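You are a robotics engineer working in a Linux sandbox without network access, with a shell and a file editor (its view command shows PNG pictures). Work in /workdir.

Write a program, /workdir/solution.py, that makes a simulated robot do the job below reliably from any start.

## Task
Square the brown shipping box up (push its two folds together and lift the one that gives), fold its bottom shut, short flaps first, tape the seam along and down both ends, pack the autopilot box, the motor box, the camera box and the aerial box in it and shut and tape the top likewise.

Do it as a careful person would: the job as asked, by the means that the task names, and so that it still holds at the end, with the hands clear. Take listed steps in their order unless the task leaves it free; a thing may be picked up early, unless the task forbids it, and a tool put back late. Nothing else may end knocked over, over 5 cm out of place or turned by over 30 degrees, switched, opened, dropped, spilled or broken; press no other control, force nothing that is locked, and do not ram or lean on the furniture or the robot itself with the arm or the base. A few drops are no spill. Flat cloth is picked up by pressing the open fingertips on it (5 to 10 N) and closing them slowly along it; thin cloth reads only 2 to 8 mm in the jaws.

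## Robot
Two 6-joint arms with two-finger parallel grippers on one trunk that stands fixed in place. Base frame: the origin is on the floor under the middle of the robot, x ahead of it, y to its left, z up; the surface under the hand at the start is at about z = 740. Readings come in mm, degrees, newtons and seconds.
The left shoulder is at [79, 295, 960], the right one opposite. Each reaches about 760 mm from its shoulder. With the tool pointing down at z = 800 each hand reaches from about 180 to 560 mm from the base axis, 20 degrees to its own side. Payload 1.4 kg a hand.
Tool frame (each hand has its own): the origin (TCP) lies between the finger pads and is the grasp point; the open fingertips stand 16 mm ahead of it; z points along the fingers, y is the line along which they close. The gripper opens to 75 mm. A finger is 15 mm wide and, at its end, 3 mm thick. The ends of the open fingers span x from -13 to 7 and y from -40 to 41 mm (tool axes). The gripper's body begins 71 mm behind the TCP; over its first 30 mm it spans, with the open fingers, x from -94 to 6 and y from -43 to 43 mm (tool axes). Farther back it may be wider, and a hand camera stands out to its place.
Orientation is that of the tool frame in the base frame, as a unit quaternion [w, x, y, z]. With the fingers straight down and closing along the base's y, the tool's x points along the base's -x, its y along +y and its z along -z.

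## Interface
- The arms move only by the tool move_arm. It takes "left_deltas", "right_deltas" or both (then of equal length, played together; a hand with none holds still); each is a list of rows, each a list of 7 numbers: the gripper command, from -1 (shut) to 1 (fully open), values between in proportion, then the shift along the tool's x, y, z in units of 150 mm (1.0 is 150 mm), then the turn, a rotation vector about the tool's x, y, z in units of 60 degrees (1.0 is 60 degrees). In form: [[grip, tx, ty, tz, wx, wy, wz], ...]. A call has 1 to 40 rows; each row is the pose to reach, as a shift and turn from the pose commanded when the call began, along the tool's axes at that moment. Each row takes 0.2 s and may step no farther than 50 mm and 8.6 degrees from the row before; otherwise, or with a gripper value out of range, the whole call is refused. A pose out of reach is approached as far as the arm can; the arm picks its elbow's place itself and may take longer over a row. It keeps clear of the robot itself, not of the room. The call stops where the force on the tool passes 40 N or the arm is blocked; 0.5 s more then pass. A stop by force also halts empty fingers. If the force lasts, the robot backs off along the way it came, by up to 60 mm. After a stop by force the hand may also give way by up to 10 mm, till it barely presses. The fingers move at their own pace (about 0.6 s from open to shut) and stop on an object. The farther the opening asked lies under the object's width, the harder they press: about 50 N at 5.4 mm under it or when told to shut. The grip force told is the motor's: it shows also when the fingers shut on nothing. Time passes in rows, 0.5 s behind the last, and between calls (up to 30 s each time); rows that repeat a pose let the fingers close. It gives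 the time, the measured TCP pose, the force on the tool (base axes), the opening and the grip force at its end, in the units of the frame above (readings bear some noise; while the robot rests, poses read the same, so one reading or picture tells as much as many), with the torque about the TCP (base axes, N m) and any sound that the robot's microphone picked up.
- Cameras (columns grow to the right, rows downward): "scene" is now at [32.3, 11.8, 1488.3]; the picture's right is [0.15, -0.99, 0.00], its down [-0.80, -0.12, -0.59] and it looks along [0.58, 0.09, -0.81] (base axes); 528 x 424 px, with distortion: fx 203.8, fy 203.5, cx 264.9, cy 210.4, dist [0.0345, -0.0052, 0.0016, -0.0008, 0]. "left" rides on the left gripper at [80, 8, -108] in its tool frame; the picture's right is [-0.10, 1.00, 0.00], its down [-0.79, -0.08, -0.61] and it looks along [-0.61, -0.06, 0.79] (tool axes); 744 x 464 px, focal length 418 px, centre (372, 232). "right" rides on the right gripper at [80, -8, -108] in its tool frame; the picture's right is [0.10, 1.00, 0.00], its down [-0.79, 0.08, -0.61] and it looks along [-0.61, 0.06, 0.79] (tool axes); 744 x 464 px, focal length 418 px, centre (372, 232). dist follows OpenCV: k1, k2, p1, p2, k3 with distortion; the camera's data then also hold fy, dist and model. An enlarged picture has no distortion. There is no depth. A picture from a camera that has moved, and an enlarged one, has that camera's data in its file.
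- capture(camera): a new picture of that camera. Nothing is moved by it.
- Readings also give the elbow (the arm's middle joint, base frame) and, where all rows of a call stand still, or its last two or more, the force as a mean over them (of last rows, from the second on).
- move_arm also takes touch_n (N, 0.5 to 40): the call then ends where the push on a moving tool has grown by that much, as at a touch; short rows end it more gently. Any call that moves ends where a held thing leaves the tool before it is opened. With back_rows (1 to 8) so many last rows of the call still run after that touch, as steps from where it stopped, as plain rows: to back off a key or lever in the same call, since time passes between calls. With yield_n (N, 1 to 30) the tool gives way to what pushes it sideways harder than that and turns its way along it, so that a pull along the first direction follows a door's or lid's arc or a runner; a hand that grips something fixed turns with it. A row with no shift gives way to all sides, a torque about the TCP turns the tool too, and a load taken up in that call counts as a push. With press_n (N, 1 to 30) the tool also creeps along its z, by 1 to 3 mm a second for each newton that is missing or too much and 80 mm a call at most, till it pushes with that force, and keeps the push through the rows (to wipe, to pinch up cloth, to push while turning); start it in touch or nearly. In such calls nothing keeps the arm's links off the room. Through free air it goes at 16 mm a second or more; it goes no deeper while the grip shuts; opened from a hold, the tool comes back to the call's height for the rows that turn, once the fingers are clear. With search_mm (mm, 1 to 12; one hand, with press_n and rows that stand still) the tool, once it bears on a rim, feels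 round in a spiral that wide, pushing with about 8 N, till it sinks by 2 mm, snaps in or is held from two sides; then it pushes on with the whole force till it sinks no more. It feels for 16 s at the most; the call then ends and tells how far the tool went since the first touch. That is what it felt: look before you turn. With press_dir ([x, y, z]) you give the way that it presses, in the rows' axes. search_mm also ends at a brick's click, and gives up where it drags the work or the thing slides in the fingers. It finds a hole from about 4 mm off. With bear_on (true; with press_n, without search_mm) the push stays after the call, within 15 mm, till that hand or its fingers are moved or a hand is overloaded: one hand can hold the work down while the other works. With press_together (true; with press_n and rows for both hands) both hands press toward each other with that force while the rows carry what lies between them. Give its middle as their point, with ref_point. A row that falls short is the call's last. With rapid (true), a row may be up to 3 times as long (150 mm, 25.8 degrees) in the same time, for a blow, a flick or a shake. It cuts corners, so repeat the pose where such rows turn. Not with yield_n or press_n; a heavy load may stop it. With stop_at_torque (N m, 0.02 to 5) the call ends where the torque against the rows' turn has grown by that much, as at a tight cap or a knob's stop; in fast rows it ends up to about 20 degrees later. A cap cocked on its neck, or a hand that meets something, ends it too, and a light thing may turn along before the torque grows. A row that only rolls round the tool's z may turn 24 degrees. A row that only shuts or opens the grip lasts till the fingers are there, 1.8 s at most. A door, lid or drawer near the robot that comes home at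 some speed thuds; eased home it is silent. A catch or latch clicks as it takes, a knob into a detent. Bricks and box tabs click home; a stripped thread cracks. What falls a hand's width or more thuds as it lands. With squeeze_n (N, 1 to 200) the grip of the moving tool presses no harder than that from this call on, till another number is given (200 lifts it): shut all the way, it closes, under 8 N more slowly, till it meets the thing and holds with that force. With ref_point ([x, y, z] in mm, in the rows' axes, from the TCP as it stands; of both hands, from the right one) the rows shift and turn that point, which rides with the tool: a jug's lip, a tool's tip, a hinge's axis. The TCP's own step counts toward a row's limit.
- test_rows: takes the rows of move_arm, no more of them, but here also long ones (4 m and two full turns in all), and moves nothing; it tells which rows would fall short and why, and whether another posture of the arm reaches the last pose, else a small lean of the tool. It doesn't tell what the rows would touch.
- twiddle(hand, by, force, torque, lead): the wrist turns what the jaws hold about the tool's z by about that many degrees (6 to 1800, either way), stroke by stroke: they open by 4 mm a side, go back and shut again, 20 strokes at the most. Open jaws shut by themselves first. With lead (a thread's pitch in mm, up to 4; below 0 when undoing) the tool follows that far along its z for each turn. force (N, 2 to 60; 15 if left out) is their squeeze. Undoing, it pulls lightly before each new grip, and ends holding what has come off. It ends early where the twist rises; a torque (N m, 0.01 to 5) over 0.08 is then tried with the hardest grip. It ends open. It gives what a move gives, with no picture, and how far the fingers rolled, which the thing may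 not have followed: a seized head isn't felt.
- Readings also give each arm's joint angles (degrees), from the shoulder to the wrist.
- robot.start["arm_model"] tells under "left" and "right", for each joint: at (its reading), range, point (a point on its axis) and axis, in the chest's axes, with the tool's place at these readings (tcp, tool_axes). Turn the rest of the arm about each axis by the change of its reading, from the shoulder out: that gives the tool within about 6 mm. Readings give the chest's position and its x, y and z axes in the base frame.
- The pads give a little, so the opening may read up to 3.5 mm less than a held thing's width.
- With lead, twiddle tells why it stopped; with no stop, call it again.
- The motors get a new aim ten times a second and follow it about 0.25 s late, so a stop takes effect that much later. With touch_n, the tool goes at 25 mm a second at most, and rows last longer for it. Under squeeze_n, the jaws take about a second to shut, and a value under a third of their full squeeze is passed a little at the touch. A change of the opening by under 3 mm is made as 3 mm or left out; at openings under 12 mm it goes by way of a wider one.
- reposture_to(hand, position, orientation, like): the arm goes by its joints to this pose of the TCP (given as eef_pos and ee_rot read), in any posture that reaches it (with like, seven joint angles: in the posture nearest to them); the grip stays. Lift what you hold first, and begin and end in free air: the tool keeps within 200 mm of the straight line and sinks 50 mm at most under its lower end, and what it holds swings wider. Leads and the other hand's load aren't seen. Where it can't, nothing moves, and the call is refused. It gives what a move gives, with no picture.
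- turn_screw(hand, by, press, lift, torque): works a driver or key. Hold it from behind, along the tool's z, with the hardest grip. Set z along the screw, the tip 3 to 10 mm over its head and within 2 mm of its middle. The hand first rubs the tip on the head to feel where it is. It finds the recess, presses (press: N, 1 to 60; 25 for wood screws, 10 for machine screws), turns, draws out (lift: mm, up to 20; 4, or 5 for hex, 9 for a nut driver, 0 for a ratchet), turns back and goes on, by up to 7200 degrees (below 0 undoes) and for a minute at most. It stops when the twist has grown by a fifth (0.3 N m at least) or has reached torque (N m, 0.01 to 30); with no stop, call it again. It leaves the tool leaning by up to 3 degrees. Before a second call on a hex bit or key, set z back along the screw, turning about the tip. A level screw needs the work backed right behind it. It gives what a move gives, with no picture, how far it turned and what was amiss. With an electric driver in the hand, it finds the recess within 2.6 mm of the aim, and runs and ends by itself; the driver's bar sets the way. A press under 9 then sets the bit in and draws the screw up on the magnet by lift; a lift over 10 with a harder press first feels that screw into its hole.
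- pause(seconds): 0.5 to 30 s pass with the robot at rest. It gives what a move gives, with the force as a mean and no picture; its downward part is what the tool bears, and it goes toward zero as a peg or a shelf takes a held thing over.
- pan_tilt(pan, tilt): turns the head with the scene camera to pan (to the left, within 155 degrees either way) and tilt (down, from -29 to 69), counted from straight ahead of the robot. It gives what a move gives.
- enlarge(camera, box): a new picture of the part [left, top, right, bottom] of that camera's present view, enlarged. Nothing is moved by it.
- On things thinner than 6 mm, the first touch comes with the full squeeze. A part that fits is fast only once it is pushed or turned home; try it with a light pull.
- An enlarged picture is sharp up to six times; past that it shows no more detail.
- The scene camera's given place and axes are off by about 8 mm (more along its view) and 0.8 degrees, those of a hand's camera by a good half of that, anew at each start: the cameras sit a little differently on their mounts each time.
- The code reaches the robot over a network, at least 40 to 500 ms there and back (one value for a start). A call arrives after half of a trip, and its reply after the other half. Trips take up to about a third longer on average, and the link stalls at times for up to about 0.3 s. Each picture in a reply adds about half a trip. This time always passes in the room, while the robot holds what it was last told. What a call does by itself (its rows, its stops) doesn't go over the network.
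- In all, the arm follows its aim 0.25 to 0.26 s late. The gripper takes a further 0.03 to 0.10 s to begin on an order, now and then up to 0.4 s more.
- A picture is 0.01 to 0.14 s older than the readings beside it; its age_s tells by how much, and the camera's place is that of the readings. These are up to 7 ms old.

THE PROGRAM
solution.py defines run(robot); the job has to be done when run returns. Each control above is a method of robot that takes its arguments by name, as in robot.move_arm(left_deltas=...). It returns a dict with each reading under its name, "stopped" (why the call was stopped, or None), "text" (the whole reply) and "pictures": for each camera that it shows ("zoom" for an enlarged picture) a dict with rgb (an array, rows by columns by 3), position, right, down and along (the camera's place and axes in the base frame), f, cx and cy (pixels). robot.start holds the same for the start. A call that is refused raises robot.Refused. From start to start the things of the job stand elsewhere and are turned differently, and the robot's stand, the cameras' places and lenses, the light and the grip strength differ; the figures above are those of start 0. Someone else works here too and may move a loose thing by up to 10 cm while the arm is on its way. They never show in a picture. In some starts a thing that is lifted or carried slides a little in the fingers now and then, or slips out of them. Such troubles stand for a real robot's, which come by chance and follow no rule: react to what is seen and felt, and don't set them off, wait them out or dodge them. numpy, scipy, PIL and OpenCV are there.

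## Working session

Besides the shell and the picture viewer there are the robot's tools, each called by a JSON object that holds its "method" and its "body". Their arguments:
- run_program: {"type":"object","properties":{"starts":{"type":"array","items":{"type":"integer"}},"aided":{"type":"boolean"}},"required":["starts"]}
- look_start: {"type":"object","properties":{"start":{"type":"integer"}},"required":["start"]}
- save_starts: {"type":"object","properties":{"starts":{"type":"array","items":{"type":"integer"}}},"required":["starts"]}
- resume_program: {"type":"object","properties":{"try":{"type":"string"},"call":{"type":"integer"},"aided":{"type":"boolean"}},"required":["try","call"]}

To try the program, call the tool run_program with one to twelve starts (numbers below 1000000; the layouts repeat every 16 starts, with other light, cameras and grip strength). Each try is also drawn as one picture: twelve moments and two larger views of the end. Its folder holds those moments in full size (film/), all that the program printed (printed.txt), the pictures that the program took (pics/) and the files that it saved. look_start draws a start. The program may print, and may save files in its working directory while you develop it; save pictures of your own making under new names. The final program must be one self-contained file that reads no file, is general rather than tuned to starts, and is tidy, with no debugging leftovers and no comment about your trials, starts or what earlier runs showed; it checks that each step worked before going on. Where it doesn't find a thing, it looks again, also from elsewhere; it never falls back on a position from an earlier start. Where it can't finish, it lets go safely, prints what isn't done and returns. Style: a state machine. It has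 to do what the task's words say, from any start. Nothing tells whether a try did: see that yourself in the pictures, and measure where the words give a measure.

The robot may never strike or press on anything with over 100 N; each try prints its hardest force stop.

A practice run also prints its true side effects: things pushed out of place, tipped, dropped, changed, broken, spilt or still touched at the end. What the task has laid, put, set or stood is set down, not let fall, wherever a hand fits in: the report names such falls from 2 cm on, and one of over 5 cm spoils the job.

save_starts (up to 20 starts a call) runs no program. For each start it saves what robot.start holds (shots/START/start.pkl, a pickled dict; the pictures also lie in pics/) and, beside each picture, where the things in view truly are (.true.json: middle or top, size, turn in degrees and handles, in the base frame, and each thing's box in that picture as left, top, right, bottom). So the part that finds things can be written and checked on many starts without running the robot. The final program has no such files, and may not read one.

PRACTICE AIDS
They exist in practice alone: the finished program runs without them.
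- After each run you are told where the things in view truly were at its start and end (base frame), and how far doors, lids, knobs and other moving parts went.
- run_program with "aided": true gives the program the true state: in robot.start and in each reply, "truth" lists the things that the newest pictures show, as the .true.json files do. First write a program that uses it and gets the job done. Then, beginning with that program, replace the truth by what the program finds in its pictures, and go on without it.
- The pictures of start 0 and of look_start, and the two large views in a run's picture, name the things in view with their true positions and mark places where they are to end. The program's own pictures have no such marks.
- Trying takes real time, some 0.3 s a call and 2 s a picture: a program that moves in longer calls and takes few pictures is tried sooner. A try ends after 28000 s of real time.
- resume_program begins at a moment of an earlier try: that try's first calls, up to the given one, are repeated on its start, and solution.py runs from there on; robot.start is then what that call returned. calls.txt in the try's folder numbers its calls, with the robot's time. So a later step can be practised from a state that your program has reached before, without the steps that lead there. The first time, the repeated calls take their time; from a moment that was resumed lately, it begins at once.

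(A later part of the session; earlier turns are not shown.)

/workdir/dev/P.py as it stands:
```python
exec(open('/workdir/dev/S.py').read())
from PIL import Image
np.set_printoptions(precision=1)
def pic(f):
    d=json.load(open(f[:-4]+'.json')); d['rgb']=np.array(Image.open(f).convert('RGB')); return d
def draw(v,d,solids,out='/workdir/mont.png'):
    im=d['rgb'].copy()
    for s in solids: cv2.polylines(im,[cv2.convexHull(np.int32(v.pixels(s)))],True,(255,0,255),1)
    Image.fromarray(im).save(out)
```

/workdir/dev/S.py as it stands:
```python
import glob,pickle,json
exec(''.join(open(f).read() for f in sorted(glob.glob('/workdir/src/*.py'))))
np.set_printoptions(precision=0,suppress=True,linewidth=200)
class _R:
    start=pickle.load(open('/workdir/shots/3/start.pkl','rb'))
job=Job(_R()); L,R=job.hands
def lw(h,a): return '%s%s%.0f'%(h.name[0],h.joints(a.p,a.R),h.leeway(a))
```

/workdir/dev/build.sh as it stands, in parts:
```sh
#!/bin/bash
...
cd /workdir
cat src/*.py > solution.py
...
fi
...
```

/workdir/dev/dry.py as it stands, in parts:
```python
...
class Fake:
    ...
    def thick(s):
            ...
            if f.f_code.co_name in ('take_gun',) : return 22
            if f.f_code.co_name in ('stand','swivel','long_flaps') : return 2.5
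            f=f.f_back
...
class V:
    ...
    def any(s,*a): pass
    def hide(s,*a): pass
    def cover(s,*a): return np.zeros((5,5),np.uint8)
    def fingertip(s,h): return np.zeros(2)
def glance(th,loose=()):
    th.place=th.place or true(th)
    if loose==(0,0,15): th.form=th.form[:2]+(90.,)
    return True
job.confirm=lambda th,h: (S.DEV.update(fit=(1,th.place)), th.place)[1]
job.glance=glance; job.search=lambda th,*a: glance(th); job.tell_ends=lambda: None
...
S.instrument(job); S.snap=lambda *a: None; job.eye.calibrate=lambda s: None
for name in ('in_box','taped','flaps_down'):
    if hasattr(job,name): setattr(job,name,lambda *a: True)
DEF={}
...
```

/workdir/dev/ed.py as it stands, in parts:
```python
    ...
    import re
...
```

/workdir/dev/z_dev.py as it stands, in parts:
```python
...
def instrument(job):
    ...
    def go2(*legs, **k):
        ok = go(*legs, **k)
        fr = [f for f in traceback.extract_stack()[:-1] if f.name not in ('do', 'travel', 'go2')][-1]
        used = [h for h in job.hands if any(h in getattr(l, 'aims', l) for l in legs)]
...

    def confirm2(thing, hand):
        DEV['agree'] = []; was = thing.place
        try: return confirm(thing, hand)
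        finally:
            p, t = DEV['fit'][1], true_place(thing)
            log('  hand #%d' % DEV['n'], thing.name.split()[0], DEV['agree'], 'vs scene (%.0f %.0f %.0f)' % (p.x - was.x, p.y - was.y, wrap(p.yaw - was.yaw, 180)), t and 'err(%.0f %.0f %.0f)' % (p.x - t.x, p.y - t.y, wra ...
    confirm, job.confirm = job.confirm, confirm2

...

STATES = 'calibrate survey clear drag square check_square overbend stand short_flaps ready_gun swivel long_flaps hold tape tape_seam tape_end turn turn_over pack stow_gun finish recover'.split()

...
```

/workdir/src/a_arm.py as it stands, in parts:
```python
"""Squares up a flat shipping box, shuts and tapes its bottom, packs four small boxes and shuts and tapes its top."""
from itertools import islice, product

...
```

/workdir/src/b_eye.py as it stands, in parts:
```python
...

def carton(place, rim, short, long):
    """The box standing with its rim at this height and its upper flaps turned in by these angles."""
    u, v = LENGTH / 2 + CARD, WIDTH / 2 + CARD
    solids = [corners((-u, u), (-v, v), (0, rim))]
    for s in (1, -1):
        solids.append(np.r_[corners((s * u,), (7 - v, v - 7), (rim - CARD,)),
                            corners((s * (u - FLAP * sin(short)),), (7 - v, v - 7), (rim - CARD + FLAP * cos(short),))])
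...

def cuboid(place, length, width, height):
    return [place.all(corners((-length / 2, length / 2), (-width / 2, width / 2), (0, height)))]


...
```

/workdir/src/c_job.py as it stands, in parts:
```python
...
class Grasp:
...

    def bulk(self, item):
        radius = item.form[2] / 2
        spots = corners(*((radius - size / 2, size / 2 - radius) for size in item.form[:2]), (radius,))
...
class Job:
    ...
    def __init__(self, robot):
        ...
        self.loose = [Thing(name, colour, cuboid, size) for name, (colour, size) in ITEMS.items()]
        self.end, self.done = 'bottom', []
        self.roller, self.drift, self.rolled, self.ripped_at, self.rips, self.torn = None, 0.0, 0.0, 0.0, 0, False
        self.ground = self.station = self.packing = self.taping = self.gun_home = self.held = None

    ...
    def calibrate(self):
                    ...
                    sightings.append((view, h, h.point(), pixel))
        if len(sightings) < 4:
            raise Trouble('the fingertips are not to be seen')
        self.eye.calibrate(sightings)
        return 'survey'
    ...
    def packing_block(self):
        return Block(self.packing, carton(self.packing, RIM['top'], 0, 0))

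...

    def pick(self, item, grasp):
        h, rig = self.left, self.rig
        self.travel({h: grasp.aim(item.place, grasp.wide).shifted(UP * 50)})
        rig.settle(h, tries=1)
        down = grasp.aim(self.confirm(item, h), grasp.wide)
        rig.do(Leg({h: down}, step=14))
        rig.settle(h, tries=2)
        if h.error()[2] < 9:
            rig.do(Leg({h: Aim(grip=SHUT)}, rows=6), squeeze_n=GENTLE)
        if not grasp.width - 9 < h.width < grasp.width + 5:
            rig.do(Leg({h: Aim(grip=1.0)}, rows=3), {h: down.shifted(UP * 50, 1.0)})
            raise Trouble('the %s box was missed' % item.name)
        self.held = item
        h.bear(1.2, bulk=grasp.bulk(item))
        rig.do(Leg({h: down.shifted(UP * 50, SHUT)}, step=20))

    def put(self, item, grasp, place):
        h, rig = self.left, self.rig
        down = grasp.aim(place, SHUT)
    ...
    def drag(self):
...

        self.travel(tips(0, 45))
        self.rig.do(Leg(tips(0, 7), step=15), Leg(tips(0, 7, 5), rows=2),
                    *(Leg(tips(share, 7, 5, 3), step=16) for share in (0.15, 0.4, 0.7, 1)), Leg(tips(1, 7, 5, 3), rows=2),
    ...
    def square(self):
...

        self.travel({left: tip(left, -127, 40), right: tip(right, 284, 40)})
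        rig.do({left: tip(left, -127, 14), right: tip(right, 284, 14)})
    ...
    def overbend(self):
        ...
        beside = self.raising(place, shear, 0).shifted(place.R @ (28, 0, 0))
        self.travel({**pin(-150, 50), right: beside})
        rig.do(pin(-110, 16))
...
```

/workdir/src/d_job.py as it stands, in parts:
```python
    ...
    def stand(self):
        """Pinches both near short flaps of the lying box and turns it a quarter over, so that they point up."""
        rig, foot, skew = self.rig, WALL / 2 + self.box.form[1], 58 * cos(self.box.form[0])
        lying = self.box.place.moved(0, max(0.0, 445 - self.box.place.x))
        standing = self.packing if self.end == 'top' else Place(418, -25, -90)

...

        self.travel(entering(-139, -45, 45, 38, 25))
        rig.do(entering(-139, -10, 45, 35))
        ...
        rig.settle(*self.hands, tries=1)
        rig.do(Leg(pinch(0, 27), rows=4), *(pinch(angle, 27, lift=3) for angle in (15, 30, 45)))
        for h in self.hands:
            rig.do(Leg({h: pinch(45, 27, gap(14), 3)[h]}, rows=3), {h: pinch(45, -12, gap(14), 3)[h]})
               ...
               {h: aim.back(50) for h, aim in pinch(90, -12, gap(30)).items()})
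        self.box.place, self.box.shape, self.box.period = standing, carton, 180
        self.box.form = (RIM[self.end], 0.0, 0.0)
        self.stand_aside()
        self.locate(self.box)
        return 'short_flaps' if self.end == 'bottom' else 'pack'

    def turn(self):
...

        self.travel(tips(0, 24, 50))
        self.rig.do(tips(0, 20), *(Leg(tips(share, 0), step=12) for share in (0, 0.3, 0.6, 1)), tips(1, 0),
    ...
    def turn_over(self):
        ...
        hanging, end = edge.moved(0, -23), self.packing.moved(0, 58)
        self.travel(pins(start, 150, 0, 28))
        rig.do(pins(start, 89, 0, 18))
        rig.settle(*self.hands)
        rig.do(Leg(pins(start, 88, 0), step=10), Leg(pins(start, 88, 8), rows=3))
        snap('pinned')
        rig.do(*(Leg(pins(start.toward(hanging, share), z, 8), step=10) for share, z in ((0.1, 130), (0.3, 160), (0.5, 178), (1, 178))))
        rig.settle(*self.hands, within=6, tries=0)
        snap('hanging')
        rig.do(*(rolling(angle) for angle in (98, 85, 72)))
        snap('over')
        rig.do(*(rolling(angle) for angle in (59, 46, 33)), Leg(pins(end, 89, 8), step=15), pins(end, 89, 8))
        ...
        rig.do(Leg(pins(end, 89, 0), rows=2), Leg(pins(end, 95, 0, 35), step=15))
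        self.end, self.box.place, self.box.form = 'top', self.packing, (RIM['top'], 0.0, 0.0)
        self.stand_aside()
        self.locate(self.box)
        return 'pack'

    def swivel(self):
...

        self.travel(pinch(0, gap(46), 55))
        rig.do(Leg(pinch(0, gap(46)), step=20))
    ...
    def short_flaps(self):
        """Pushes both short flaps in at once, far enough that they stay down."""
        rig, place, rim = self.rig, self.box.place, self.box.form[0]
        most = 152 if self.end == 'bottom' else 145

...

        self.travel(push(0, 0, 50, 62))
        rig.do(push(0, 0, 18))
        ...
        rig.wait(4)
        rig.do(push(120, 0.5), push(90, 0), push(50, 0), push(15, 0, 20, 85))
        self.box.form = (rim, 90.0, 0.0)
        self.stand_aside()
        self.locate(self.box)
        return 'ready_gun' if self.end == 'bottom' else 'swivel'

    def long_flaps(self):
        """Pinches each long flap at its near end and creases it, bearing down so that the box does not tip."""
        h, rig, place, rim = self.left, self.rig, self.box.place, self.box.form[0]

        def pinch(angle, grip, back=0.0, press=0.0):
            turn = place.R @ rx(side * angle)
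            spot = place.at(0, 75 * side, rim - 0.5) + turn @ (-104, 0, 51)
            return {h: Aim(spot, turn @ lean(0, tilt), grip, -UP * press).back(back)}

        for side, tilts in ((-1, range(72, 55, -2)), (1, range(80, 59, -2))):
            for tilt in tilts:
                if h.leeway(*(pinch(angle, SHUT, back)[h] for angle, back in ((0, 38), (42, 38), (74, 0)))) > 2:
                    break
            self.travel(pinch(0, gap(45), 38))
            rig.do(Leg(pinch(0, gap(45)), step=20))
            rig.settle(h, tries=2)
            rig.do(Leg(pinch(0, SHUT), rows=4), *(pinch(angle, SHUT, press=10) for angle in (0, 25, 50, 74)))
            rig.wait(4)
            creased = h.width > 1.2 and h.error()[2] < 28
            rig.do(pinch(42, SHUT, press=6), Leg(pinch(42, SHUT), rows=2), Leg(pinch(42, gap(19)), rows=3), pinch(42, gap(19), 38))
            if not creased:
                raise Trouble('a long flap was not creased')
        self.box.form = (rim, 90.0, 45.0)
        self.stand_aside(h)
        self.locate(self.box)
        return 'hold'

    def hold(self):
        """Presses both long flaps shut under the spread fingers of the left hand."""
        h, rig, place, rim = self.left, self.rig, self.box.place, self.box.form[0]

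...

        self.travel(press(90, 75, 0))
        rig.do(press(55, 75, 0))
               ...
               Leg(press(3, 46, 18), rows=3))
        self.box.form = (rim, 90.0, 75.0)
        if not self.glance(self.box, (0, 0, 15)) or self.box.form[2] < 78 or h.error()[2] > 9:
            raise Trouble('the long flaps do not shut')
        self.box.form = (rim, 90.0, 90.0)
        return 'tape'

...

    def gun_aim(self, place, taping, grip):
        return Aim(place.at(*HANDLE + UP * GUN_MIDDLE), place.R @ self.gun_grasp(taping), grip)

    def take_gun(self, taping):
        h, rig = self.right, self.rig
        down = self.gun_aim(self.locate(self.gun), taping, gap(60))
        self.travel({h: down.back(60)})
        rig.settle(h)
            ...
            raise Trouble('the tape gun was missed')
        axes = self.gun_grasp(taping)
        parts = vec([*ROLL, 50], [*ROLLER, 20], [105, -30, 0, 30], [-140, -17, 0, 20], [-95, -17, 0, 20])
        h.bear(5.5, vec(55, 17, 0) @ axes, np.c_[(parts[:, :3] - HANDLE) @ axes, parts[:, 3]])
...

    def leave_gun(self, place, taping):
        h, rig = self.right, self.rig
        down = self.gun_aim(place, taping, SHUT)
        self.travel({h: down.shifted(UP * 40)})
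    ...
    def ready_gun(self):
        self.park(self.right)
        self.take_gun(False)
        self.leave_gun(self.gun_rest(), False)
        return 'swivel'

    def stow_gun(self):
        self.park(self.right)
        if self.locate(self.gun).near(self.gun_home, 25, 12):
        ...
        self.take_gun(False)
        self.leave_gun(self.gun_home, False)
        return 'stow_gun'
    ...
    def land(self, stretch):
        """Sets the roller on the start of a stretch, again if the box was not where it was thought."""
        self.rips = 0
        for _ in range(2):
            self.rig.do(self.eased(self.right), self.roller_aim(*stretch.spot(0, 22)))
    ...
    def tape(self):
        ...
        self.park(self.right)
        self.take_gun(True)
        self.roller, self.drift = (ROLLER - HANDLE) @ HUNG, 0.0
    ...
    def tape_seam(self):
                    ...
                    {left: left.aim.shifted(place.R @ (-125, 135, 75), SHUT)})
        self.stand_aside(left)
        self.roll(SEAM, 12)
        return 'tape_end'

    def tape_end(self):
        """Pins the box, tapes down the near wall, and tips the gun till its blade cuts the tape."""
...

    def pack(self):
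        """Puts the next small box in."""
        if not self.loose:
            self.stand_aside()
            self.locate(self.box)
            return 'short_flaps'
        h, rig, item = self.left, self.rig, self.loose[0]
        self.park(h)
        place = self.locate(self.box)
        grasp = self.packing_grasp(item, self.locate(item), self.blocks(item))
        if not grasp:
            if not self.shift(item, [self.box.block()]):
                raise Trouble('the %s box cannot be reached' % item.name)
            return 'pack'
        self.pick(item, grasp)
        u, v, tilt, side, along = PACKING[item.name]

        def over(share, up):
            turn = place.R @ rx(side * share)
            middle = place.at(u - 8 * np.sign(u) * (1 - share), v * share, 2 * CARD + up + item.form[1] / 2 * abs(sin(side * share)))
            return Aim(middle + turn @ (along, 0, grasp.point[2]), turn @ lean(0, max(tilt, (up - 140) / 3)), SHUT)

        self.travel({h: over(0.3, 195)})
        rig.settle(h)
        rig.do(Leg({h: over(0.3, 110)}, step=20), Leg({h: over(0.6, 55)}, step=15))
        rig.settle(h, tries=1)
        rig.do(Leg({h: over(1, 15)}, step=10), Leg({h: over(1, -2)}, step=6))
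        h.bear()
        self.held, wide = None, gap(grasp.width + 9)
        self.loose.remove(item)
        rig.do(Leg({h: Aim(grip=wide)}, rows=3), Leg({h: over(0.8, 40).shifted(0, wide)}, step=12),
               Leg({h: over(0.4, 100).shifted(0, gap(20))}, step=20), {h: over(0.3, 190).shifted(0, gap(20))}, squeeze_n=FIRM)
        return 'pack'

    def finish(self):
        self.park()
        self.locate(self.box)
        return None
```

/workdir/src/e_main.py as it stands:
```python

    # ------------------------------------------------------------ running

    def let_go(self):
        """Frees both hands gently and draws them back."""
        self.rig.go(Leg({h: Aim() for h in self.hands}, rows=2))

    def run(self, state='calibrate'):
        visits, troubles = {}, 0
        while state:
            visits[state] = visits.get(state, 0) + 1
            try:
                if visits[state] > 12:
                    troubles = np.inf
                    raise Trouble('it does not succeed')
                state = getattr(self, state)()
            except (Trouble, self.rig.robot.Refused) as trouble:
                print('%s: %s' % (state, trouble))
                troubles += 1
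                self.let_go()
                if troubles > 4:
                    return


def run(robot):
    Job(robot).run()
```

View /workdir/mont.png

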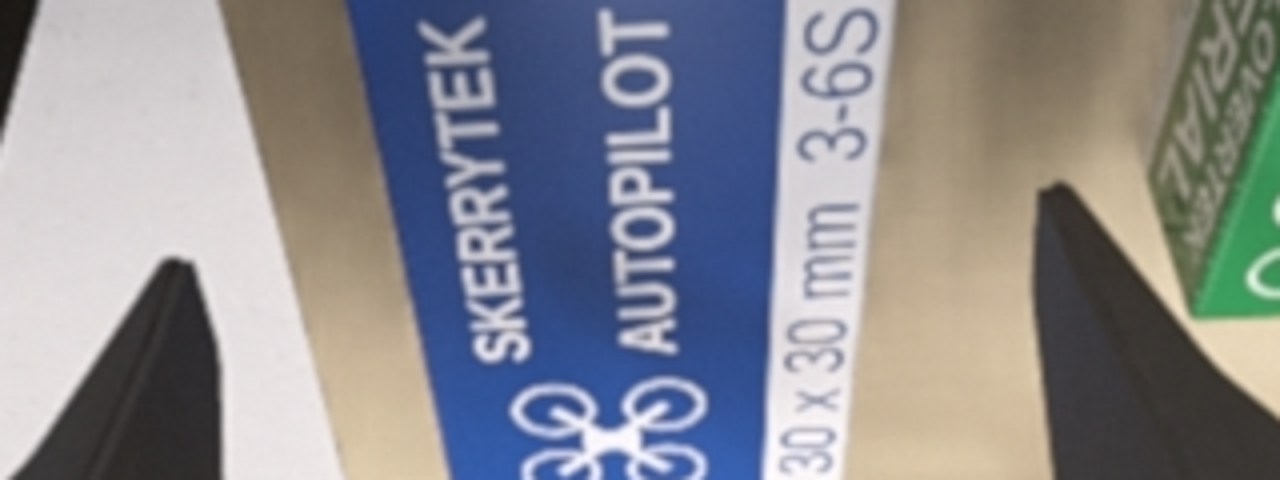

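```bash
cd /workdir
python3 - <<'E'
exec(open('/workdir/dev/ed.py').read())
sub(B,'''def cuboid(place, length, width, height):
    return [place.all(corners((-length / 2, length / 2), (-width / 2, width / 2), (0, height)))]
''','''def cuboid(place, length, width, height, lift=0.0):
    return [place.all(corners((-length / 2, length / 2), (-width / 2, width / 2), (lift, lift + height)))]
''')
fn(C,'confirm','''
    def approach(self, thing, aims):
        """Takes hands next to a thing, and makes sure that it has not been moved meanwhile."""
        self.travel(aims)
        was = thing.place
        if self.glance(thing) and not thing.place.near(was, 22, 9):
            raise Moved('the %s has been moved' % thing.name)
        thing.place = was

    def sight(self, item):
        """Where a small box lies, and how high, as the left hand over it sees it: that cancels the hand's errors."""
        seen = Thing(item.name, item.colour, cuboid, item.form + (0.0,))
        agreement, place, form = self.eye.from_hand(self.left).find(seen, [item.place], (0, 0, 0, 6))
        if agreement < 0.6 or not place.near(item.place, 36, 14) or abs(form[3]) > 25:
            raise Moved('the %s box is no longer where it was' % item.name)
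        return place, np.clip(form[3], -8, 8) * 0.6

    def sight_held(self, item, grasp):
        """How the small box in the left hand is off its aim, as the scene camera sees it: a shift and a turn."""
        aim = self.left.aim
        solid = aim.p + (item.solids(Place(0, 0, 0))[0] - UP * TABLE - grasp.point) @ grasp.R @ aim.R.T
        middle = Place(*solid.mean(axis=0)[:2], 0)
        held = Thing(item.name, item.colour, lambda place: [place.all(middle.local(solid))])
        agreement, place, _ = self.look_for(item, solid, 70).find(held, [middle])
        log('   held', round(agreement, 2), place.p - middle.p, round(place.yaw), DEV['truth'].get(item.name + ' box', {}).get('centre', 0) - solid.mean(axis=0))
        if agreement < 0.6 or not place.near(middle, 35, 15):
            return np.zeros(3), 0.0
        return place.p - middle.p, place.yaw
''')
fn(C,'pick','''
    def pick(self, item, grasp):
        h, rig = self.left, self.rig
        self.travel({h: grasp.aim(item.place, grasp.wide).shifted(UP * 50)})
        rig.settle(h, tries=1)
        place, lift = self.sight(item)
        down = grasp.aim(place, grasp.wide).shifted(UP * lift)
        rig.do({h: down.shifted(UP * 36)}, Leg({h: down}, step=12))
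        rig.settle(h, tries=2)
        if h.error()[2] < 9:
            rig.do(Leg({h: Aim(grip=SHUT)}, rows=6), squeeze_n=GENTLE)
        if not grasp.holds(h):
            rig.do(Leg({h: Aim(grip=1.0)}, rows=3), {h: down.shifted(UP * 50, 1.0)}, squeeze_n=FIRM)
            raise Trouble('the %s box was missed' % item.name)
        self.held, self.grasp = item, grasp
        h.bear(1.2, bulk=grasp.bulk(item))
        rig.do(Leg({h: down.shifted(UP * 50, SHUT)}, step=20))
''')
sub(C,'''    def bulk(self, item):
''','''    def holds(self, hand):
        return self.width - 9 < hand.width < self.width + 5

    def bulk(self, item):
''')
sub(C,"self.gun_home = self.held = None","self.gun_home = self.held = self.grasp = None")
sub(C,"self.ripped_at, self.rips, self.torn = None, 0.0, 0.0, 0.0, 0, False","self.ripped_at, self.rips = None, 0.0, 0.0, 0.0, 0")
sub(C,"        self.travel(tips(0, 45))\n","        self.approach(self.box, tips(0, 45))\n")
sub(C,"self.travel({left: tip(left, -127, 40), right: tip(right, 284, 40)})","self.approach(self.box, {left: tip(left, -127, 40), right: tip(right, 284, 40)})")
sub(C,"self.travel({**pin(-150, 50), right: beside})","self.approach(self.box, {**pin(-150, 50), right: beside})")
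for a in ("entering(-139, -45, 45, 38, 25)","tips(0, 24, 50)","pins(start, 150, 0, 28)","pinch(0, gap(46), 55)","push(0, 0, 50, 62)","pinch(0, gap(45), 38)","press(90, 75, 0)"):
    sub(D,"self.travel(%s)"%a,"self.approach(self.box, %s)"%a)
sub(D,"self.travel({h: down.back(60)})","self.approach(self.gun, {h: down.back(60)})")
s=open(D).read()
import re
s=re.sub(r"        snap\('\w+'\)\n","",s)
s=s.replace("        rig.settle(*self.hands, within=6, tries=0)\n","")
s=s.replace("""        rig.do(*(rolling(angle) for angle in (98, 85, 72)))
        rig.do(*(rolling(angle) for angle in (59, 46, 33)), Leg""","""        rig.do(*(rolling(angle) for angle in (98, 85, 72, 59, 46, 33)), Leg""")
open(D,'w').write(s)
fn(D,'pack','''
    def pack(self):
        """Puts the next small box in."""
        if not self.loose:
            self.stand_aside()
            self.locate(self.box)
            return 'short_flaps'
        h, rig, item = self.left, self.rig, self.loose[0]
        self.park(h)
        place = self.locate(self.box)
        grasp = self.packing_grasp(item, self.locate(item), self.blocks(item))
        if not grasp:
            if not self.shift(item, [self.box.block()]):
                raise Trouble('the %s box cannot be reached' % item.name)
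            return 'pack'
        self.pick(item, grasp)
        u, v, tilt, side, along = PACKING[item.name]

        def over(share, up):
            turn = place.R @ rx(side * share)
            middle = place.at(u - 8 * np.sign(u) * (1 - share), v * share, 2 * CARD + up + item.form[1] / 2 * abs(sin(side * share)))
            turn = rz(-twist) @ turn
            return Aim(middle - shift + turn @ (along, 0, grasp.point[2]), turn @ lean(0, max(tilt, (up - 140) / 3)), SHUT)

        shift, twist = np.zeros(3), 0.0
        self.approach(self.box, {h: over(0.3, 195)})
        rig.settle(h)
        shift, twist = self.sight_held(item, grasp)
        rig.do({h: over(0.3, 185)}, Leg({h: over(0.3, 110)}, step=20), Leg({h: over(0.6, 55)}, step=15))
        rig.settle(h, tries=1)
        rig.do(Leg({h: over(1, 15)}, step=10), Leg({h: over(1, -2)}, step=6))
        snap('in', ['left'])
        if not grasp.holds(h) or h.error()[2] > 16:
            raise Trouble('the %s box does not get to the floor' % item.name)
        h.bear()
        self.held, wide = None, gap(grasp.width + 9)
        self.loose.remove(item)
        rig.do(Leg({h: Aim(grip=wide)}, rows=3), Leg({h: over(0.8, 40).shifted(0, wide)}, step=12),
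               Leg({h: over(0.4, 100).shifted(0, gap(20))}, step=20), {h: over(0.3, 190).shifted(0, gap(20))}, squeeze_n=FIRM)
        snap('out', ['left'])
        log('   items', {k[:3]: (np.round(place.local(vec(*t['centre']))), round(wrap(t['yaw'] - place.yaw, 180))) for k, t in DEV['truth'].items() if k.endswith(' box') and abs(t['centre'][1]) < 150})
        return 'pack'
''')
sub(Z,"""    def confirm2(thing, hand):
        DEV['agree'] = []; was = thing.place
        try: return confirm(thing, hand)""","""    def confirm2(thing, hand=job.left):
        DEV['agree'] = []; was = thing.place
        try: return confirm(thing)""")
sub(Z,"'z', np.round(hand.rot[:, 2] * 100))","'dz', np.round(DEV['fit'][2][3:]))")
sub(Z,"confirm, job.confirm = job.confirm, confirm2","confirm, job.sight = job.sight, confirm2")
sub(Z,"if f.name not in ('do', 'travel', 'go2')]","if f.name not in ('do', 'travel', 'go2', 'approach')]")
s=open('dev/dry.py').read()
s=s.replace("job.confirm=lambda th,h: (S.DEV.update(fit=(1,th.place)), th.place)[1]","job.sight=lambda th: (S.DEV.update(fit=(1,th.place,(0,0,0,0))), (th.place,0))[1]; job.sight_held=lambda *a: (np.zeros(3),0.)")
open('dev/dry.py','w').write(s)
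E
dev/build.sh "{'!':0}"; python3 dev/dry.py 3 | cut -c1-300;  dev/build.sh "{'!':0}" 065_start3:328
```

```text
3 cpu 9 t 717 calls 283 clear clear clear clear drag drag square cs overbend cs stand sh ready_gun swivel swivel lo hold tape tape_seam tape_end turn turn turn_over pack pack pack pack pack sh swivel swivel lo hold tape tape_seam tape_end stow_gun stow_gun finish
```

```bash
cd /workdir; python3 - <<'E'
exec(open('/workdir/dev/ed.py').read())
sub(B,'''def carton(place, rim, short, long):
    """The box standing with its rim at this height and its upper flaps turned in by these angles."""''','''def carton(place, rim, short=0.0, right=0.0, left=0.0):
    """The box standing with its rim at this height, its short and its two long upper flaps turned in by these angles."""''')
sub(B,"    for s in (1, -1):\n        solids.append(np.r_[corners((s * u,)","    for s, long in ((1, left), (-1, right)):\n        solids.append(np.r_[corners((s * u,)")
sub(C,"carton(self.packing, RIM['top'], 0, 0)","carton(self.packing, RIM['top'])")
sub(C,'''        if len(sightings) < 4:
            raise Trouble('the fingertips are not to be seen')
''','')
sub(C,'''    def approach(self''','''    def find_box(self, loose=()):
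        self.stand_aside()
        return self.locate(self.box, loose)

    def approach(self''')
sub(C,'''        self.stand_aside()
        place = self.locate(self.box)
        if place.near(self.station''','''        place = self.find_box()
        if place.near(self.station''')
sub(C,'''        self.stand_aside()
        self.locate(self.box, (8, 0))
''','''        self.find_box((8, 0))
''')
sub(C,"self.end, self.done = 'bottom', []","self.end, self.stretch = 'bottom', None")
# stand
sub(D,"standing = self.packing if self.end == 'top' else Place(418, -25, -90)","standing = Place(418, -25, -90)")
sub(D,"rig, foot, skew = self.rig, WALL / 2 + self.box.form[1], 58","rig, foot, skew = self.rig, WALL / 2 + FLAP, 58")
sub(D,'''        rig.do(Leg(pinch(0, 27), rows=4), *(pinch(angle, 27, lift=3) for angle in (15, 30, 45)))
''','''        rig.do(Leg(pinch(0, 27), rows=4))
        if not all(1.0 < h.width < 9 for h in self.hands):
            raise Trouble('a short flap was missed')
        rig.do(*(pinch(angle, 27, lift=3) for angle in (15, 30, 45)))
''')
sub(D,'''        self.box.place, self.box.shape, self.box.period = standing, carton, 180
        self.box.form = (RIM[self.end], 0.0, 0.0)
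        self.stand_aside()
        self.locate(self.box)
        return 'short_flaps' if self.end == 'bottom' else 'pack'
''','''        return 'check_stand'

    def check_stand(self):
        """Tells whether the box stands or still lies."""
        self.stand_aside()
        standing = Thing(self.box.name, 'brown', carton, (RIM['bottom'], 0.0, 0.0, 0.0))
        standing.place = self.box.place
        view = self.look_for(self.box, np.concatenate(standing.solids()), 140)
        agreement = {thing: view.find(thing, self.seeds(thing, view))[0] for thing in (standing, self.box)}
        log('   stands', agreement.values())
        if agreement[self.box] > agreement[standing]:
            return 'check_square'
        self.box = standing
        return 'short_flaps'
''')
sub(D,'''        self.stand_aside()
        start = self.locate(self.box)
        if abs(start.yaw + 90) < 37:''','''        start = self.find_box()
        if abs(start.yaw + 90) < 37:''')
sub(D,'''Leg(pins(start, 88, 8), rows=3))
''','''Leg(pins(start, 88, 8), rows=3))
        if abs(np.linalg.norm(self.left.point() - self.right.point()) - 226) > 28:
            raise Trouble('the fingertips do not hold the box')
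''')
sub(D,'''        self.end, self.box.place, self.box.form = 'top', self.packing, (RIM['top'], 0.0, 0.0)
        self.stand_aside()
        self.locate(self.box)
        return 'pack'
''','''        self.box.place = self.packing
        return 'check_over'

    def check_over(self):
        """The box has been turned over if its taped end no longer shows."""
        self.find_box()
        if self.tape_seen() > 0.5:
            return 'turn'
        self.end, self.box.form = 'top', (RIM['top'], 0.0, 0.0, 0.0)
        return 'pack'
''')
fn(D,'swivel','''
    def on_flap(self, place, side, angle, spot, tilt, grip, press=0.0):
        """The left jaws across a long flap that is turned in by an angle, at a spot along it and off its hinge."""
        turn = place.R @ rx(side * angle)
        point = place.at(0, 75 * side, self.box.form[0] - 0.5) + turn @ (spot[0], 0, spot[1])
        return Aim(point, turn @ lean(0, tilt), grip, -UP * press)

    def slide(self, goal):
        """Slides and turns the standing box by its right long flap."""
        h, rig, start = self.left, self.rig, self.box.place

        def pinch(share, grip, up=0.0):
            return {h: self.on_flap(start.toward(goal, share), -1, self.box.form[2], (-30, 56 + up), 40, grip)}

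        self.approach(self.box, pinch(0, gap(50), 55))
        rig.do(Leg(pinch(0, gap(50)), step=20))
        rig.settle(h, tries=2)
        rig.do(Leg(pinch(0, SHUT), rows=4), *(Leg(pinch(share, SHUT, 2), step=15) for share in (0.3, 0.6, 1)), pinch(1, SHUT))
        rig.settle(h, tries=2)
        rig.do(Leg(pinch(1, gap(46)), rows=3), pinch(1, gap(46), 55))
        self.box.place = goal

    def swivel(self):
        """Brings the box to where both hands can work along its seam."""
        if self.find_box().near(self.taping[self.end], 16, 6):
            return 'long_flaps'
        self.slide(self.taping[self.end])
        return 'swivel'
''')
sub(D,"        rig, place, rim = self.rig, self.box.place, self.box.form[0]\n        most =","        rig, place, rim = self.rig, self.find_box(), self.box.form[0]\n        most =")
sub(D,'''        rig.do(push(120, 0.5), push(90, 0), push(50, 0), push(15, 0, 20, 85))
        self.box.form = (rim, 90.0, 0.0)
        self.stand_aside()
        self.locate(self.box)
''','''        depths = [TABLE + rim - h.point()[2] for h in self.hands]
        log('   depths', depths); snap()
        rig.do(push(120, 0.5), push(90, 0), push(50, 0), push(15, 0, 20, 85))
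        self.box.form = (rim, 90.0, 0.0, 0.0)
        if min(depths) < 30:
            raise Trouble('a short flap was not creased')
''')
fn(D,'long_flaps','''
    def long_flaps(self):
        """Pinches each long flap at its near end and creases it, bearing down so that the box does not tip."""
        h, rig = self.left, self.rig

        def pinch(angle, grip, back=0.0, press=0.0):
            aim = self.on_flap(self.box.place, side, angle, (-104, 51), tilt, grip, press)
            return {h: aim.back(back) if back else aim}

        for index, side, tilts in ((2, -1, range(72, 55, -2)), (3, 1, range(80, 59, -2))):
            rest = self.box.form[index]
            for tilt in tilts:
                if h.leeway(*(pinch(angle, SHUT, back)[h] for angle, back in ((rest, 38), (42, 38), (74, 0)))) > 2:
                    break
            self.approach(self.box, pinch(rest, gap(48), 38))
            rig.do(Leg(pinch(rest, gap(48)), step=20))
            rig.settle(h, tries=2)
            rig.do(Leg(pinch(rest, SHUT), rows=4))
            if not 1.0 < h.width < 9:
                raise Trouble('a long flap was missed')
            rig.do(*(pinch(angle, SHUT, press=10) for angle in np.linspace(rest, 74, 4)))
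            rig.wait(4)
            snap()
            creased = h.width > 1.0 and h.error()[2] < 28
            rig.do(pinch(42, SHUT, press=6), Leg(pinch(42, SHUT), rows=2), Leg(pinch(42, gap(19)), rows=3), pinch(42, gap(19), 38))
            self.box.form = self.box.form[:index] + (42.0 if creased else 20.0,) + self.box.form[index + 1:]
            if not creased:
                raise Trouble('a long flap was not creased')
        return 'hold'
''')
sub(D,"        h, rig, place, rim = self.left, self.rig, self.box.place, self.box.form[0]\n\n        def press(","        h, rig, place, rim = self.left, self.rig, self.find_box(), self.box.form[0]\n\n        def press(")
sub(D,'''        self.box.form = (rim, 90.0, 75.0)
        if not self.glance(self.box, (0, 0, 15)) or self.box.form[2] < 78 or h.error()[2] > 9:
            raise Trouble('the long flaps do not shut')
        self.box.form = (rim, 90.0, 90.0)
''','''        if abs(h.error()[2]) > 14:
            raise Trouble('the long flaps do not shut')
        self.box.form = (rim, 90.0, 90.0, 90.0)
        self.glance(self.box)
''')
sub(D,'''        self.rips = 0
        for _ in range(2):''','''        self.stretch, self.rips = stretch, 0
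        for _ in range(2):''')
sub(D,'''        self.stand_aside(left)
        self.leave_gun(self.gun_rest(), True)
        self.locate(self.box)
        if not (whole and self.taped()):
''','''        self.stretch = None
        self.stand_aside(left)
        self.leave_gun(self.gun_rest())
        self.find_box()
        if not whole or self.tape_seen() < 0.95:
''')
fn(D,'taped','''
    def tape_seen(self):
        """The share of the seam that shows the tape's colour."""
        view = self.look_for(self.box, self.box.solids()[0], 40)
        spots = np.stack(np.meshgrid(np.arange(-100.0, 101, 4), np.arange(-10.0, 11, 4), self.box.form[0] + CARD), -1)[:, :, 0]
        shares = view.sample(view.any('orange'), self.box.place.all(spots)).mean(axis=0)
        log('   taped', ''.join(str(int(s * 9)) for s in shares))
        return np.mean(shares > 0.4)
''')
# gun: remember the grasp
sub(D,'''    def gun_aim(self, place, taping, grip):
        return Aim(place.at(*HANDLE + UP * GUN_MIDDLE), place.R @ self.gun_grasp(taping), grip)
''','''    def gun_aim(self, place, grip):
        return Aim(place.at(*HANDLE + UP * GUN_MIDDLE), place.R @ self.gun_jaws, grip)
''')
sub(D,'''        h, rig = self.right, self.rig
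        down = self.gun_aim(self.locate(self.gun), taping, gap(60))
''','''        h, rig, axes = self.right, self.rig, self.gun_grasp(taping)
        self.park(h)
        self.gun_jaws = axes
        down = self.gun_aim(self.locate(self.gun), gap(60))
''')
sub(D,"        axes = self.gun_grasp(taping)\n        parts","        parts")
sub(D,"def leave_gun(self, place, taping):","def leave_gun(self, place):")
sub(D,"self.gun_aim(place, taping, SHUT)","self.gun_aim(place, SHUT)")
sub(D,'''        self.park(self.right)
        self.take_gun(False)
        self.leave_gun(self.gun_rest(), False)
        return 'swivel'
''','''        self.park(self.right)
        if self.locate(self.gun).near(self.gun_rest(), 40, 14):
            return 'swivel'
        self.take_gun(False)
        self.leave_gun(self.gun_rest())
        return 'ready_gun'
''')
sub(D,"self.leave_gun(self.gun_home, False)","self.leave_gun(self.gun_home)")
sub(D,"        self.park(self.right)\n        self.take_gun(True)","        self.take_gun(True)")
sub(C,"self.held = self.grasp = None","None\n        self.held = self.grasp = self.gun_jaws = None")
sub(D,'''        if not self.loose:
            self.stand_aside()
            self.locate(self.box)
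            return 'short_flaps'
''','''        if not self.loose:
            return 'short_flaps'
''')
sub(D,'''        grasp = self.packing_grasp(item, self.locate(item), self.blocks(item))
''','''        if not place.near(self.packing, 24, 7):
            self.slide(self.packing)
            return 'pack'
        grasp = self.packing_grasp(item, self.locate(item), self.blocks(item))
''')
sub(D,'''        rig.do({h: over(0.3, 185)}, Leg({h: over(0.3, 110)}, step=20), Leg({h: over(0.6, 55)}, step=15))
        rig.settle(h, tries=1)
        rig.do(Leg({h: over(1, 15)}, step=10), Leg({h: over(1, -2)}, step=6))
        snap('in', ['left'])
        if not grasp.holds(h) or h.error()[2] > 16:
            raise Trouble('the %s box does not get to the floor' % item.name)
''','''        way = [over(0.3, 188), over(0.3, 110), over(0.6, 55), over(1, 15), over(1, -2)]
        down = rig.go(*(Leg({h: aim}, step=step) for aim, step in zip(way, (20, 20, 15, 10, 6))))
        snap('in', ['left'])
        if not grasp.holds(h) or not down or h.error()[2] > 18:
            self.relax()
            rig.go(*(Leg({h: aim}, step=15) for aim in way[::-1] if aim.p[2] > h.aim.p[2] or aim is way[0]))
            raise Trouble('the %s box does not get to the floor' % item.name)
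''')
sub(D,'''    def finish(self):
        self.park()
        self.locate(self.box)
        return None
''','''    def finish(self):
        """Takes the hands clear, and makes sure that the tape still holds."""
        self.park()
        self.locate(self.box)
        return None if self.tape_seen() > 0.9 else 'ready_gun'
''')
open(M,'w').write('''
    # ------------------------------------------------------------ running

    def relax(self):
        """Has both hands stop pushing, and stay where they are."""
        for h in self.hands:
            h.aim, h.bias = Aim(h.point(np.zeros(3)), h.rot, h.aim.grip), np.zeros(6)
        self.rig.go(Leg({h: h.aim for h in self.hands}, rows=3))

    def draw_back(self, h, *ways):
        """Shifts a hand by the first of these ways that it can go."""
        for way in ways:
            if h.leeway(h.aim.shifted(way / 2), h.aim.shifted(way)) > min(h.leeway(h.aim), 0.0):
                self.rig.go(Leg({h: h.aim.shifted(way)}, step=20))
                return

    def let_go(self):
        """Frees both hands gently, draws them back, and puts down what they hold."""
        self.relax()
        holder = self.held and (self.right if self.held is self.gun else self.left)
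        if holder and holder.width < 12:
            holder.bear()
            holder = self.held = None
        for h in self.hands:
            if h is holder:
                out = -30 * self.box.place.R @ self.stretch.inward if self.stretch else UP * 30
                self.draw_back(h, out, UP * 20)
            elif h.point()[2] < TABLE + 290 and h.point()[0] > 190:
                if h.width > 1.0 and h.aim.grip == SHUT:
                    self.rig.go(Leg({h: Aim(grip=gap(h.width + 22))}, rows=3), squeeze_n=FIRM)
                back = -50 * h.aim.R[:, 2]
                self.draw_back(h, back + UP * 15, back, UP * 50, back / 2)
        self.stretch = None
        if self.held is self.gun:
            self.stand_aside(self.left)
            self.leave_gun(self.gun.place)
        elif self.held:
            self.put(self.held, self.grasp, self.held.place)
        if self.box.shape is carton and self.box.form[2] > 80 and not self.sealed:
            self.box.form = self.box.form[:2] + (50.0, 50.0)

    def run(self, state='calibrate'):
        visits, troubles, free = Counter(), 0, True
        while state and troubles < MOST_TROUBLES and visits[state, self.end] < MOST_VISITS:
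            visits[state, self.end] += 1
            try:
                if not free:
                    self.let_go()
                free, state = True, getattr(self, state)()
            except (Trouble, self.rig.robot.Refused) as trouble:
                print('%s: %s' % (state, trouble))
                free, troubles, state = False, troubles + 1, AFTER_TROUBLE.get(state, state) if free or True else state
        if state:
            self.give_up(state)

    def give_up(self, state):
        steps = [step for step, (end, states) in enumerate(STEPS.values()) if state in states and end in (None, self.end)]
        print('not done: ' + ', '.join(list(STEPS)[min(steps, default=0):]))
        try:
            self.let_go()
            self.park()
        except (Trouble, self.rig.robot.Refused) as trouble:
            print('the hands are not clear: %s' % trouble)


MOST_TROUBLES, MOST_VISITS = 20, 16
AFTER_TROUBLE = {'square': 'check_square', 'overbend': 'check_square', 'stand': 'check_stand', 'long_flaps': 'swivel',
                 'hold': 'swivel', 'tape': 'hold', 'tape_seam': 'hold', 'tape_end': 'hold', 'turn_over': 'check_over'}
SHUTTING, TAPING = ('short_flaps', 'ready_gun', 'swivel', 'long_flaps'), ('hold', 'tape', 'tape_seam', 'tape_end')
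STEPS = {'square the box up': (None, ()), 'shut its bottom': ('bottom', ('stand', 'check_stand') + SHUTTING),
         'tape its bottom': ('bottom', TAPING), 'pack the small boxes': (None, ('turn', 'turn_over', 'check_over', 'pack')),
         'shut its top': ('top', SHUTTING), 'tape its top': ('top', TAPING),
         'put the tape gun back': (None, ('stow_gun', 'finish'))}


def run(robot):
    Job(robot).run()
''')
sub(M,'''                if not free:
                    self.let_go()
                free, state = True, getattr(self, state)()
            except (Trouble, self.rig.robot.Refused) as trouble:
                print('%s: %s' % (state, trouble))
                free, troubles, state = False, troubles + 1, AFTER_TROUBLE.get(state, state) if free or True else state
''','''                if not free:
                    self.let_go()
                    free = True
                state = getattr(self, state)()
            except (Trouble, self.rig.robot.Refused) as trouble:
                print('%s: %s' % (state, trouble))
                state = AFTER_TROUBLE.get(state, state) if free else state
                free, troubles = False, troubles + 1
''')
sub(M,'''        if self.box.shape is carton and self.box.form[2] > 80 and not self.sealed:
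            self.box.form = self.box.form[:2] + (50.0, 50.0)
''','')
sub(D,"        h, rig, place, rim = self.left, self.rig, self.find_box(), self.box.form[0]\n\n        def press(","""        h, rig, place, rim = self.left, self.rig, self.find_box(), self.box.form[0]
        if self.box.form[2] > 80 and self.tape_seen() < 0.25:
            self.box.form = (rim, 90.0, 50.0, 50.0)
            place = self.find_box()

        def press(""")
sub(D,'''        if self.find_box().near(self.taping[self.end], 16, 6):
''','''        if self.box.form[2] > 80:
            return 'hold'
        if self.find_box().near(self.taping[self.end], 16, 6):
''')
sub(A,"from itertools import islice, product","from collections import Counter\nfrom itertools import islice, product")
sub(Z,"overbend stand short_flaps","overbend stand check_stand short_flaps")
sub(Z,"turn turn_over pack","turn turn_over check_over pack")
sub(Z,"finish recover'","finish let_go'")
s=open('dev/dry.py').read()
s=s.replace("    if loose==(0,0,15): th.form=th.form[:2]+(90.,)\n","")
s=s.replace("for name in ('in_box','taped','flaps_down'):\n    if hasattr(job,name): setattr(job,name,lambda *a: True)","job.tape_seen=lambda: 0. if sys._getframe(1).f_code.co_name=='check_over' else 1.")
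s=s.replace("    def hide(s,*a): pass\n","    def hide(s,*a): pass\n    def blobs(s,*a): return []\n    def find(s,th,*a):\n        if th.shape is S.carton: th.place=S.Place(455,-25,-90)\n        return (th.shape is S.carton,)\n")
s=s.replace("in ('stand','swivel','long_flaps')","in ('stand','slide','long_flaps')")
open('dev/dry.py','w').write(s)
E
grep -n "gun_home = " src/c_job.py; dev/build.sh "{'!':0}"; for i in 3 6; do python3 dev/dry.py $i | cut -c1-400; done
```

```text
75:        self.ground = self.station = self.packing = self.taping = self.gun_home = None
207:        self.gun_home = self.gun.place
3 cpu 16 t 730 calls 290 clear clear clear clear drag drag square cs overbend cs stand check_stand sh ready_gun ready_gun swivel swivel lo hold tape tape_seam tape_end turn turn turn_over check_over pack pack pack pack pack sh swivel swivel lo hold tape tape_seam tape_end stow_gun stow_gun finish
6 cpu 14 t 757 calls 298 clear clear clear clear clear drag drag square cs overbend cs stand check_stand sh ready_gun ready_gun swivel swivel lo hold tape tape_seam tape_end turn turn turn_over check_over pack pack pack pack pack sh swivel swivel lo hold tape tape_seam tape_end stow_gun stow_gun finish
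```

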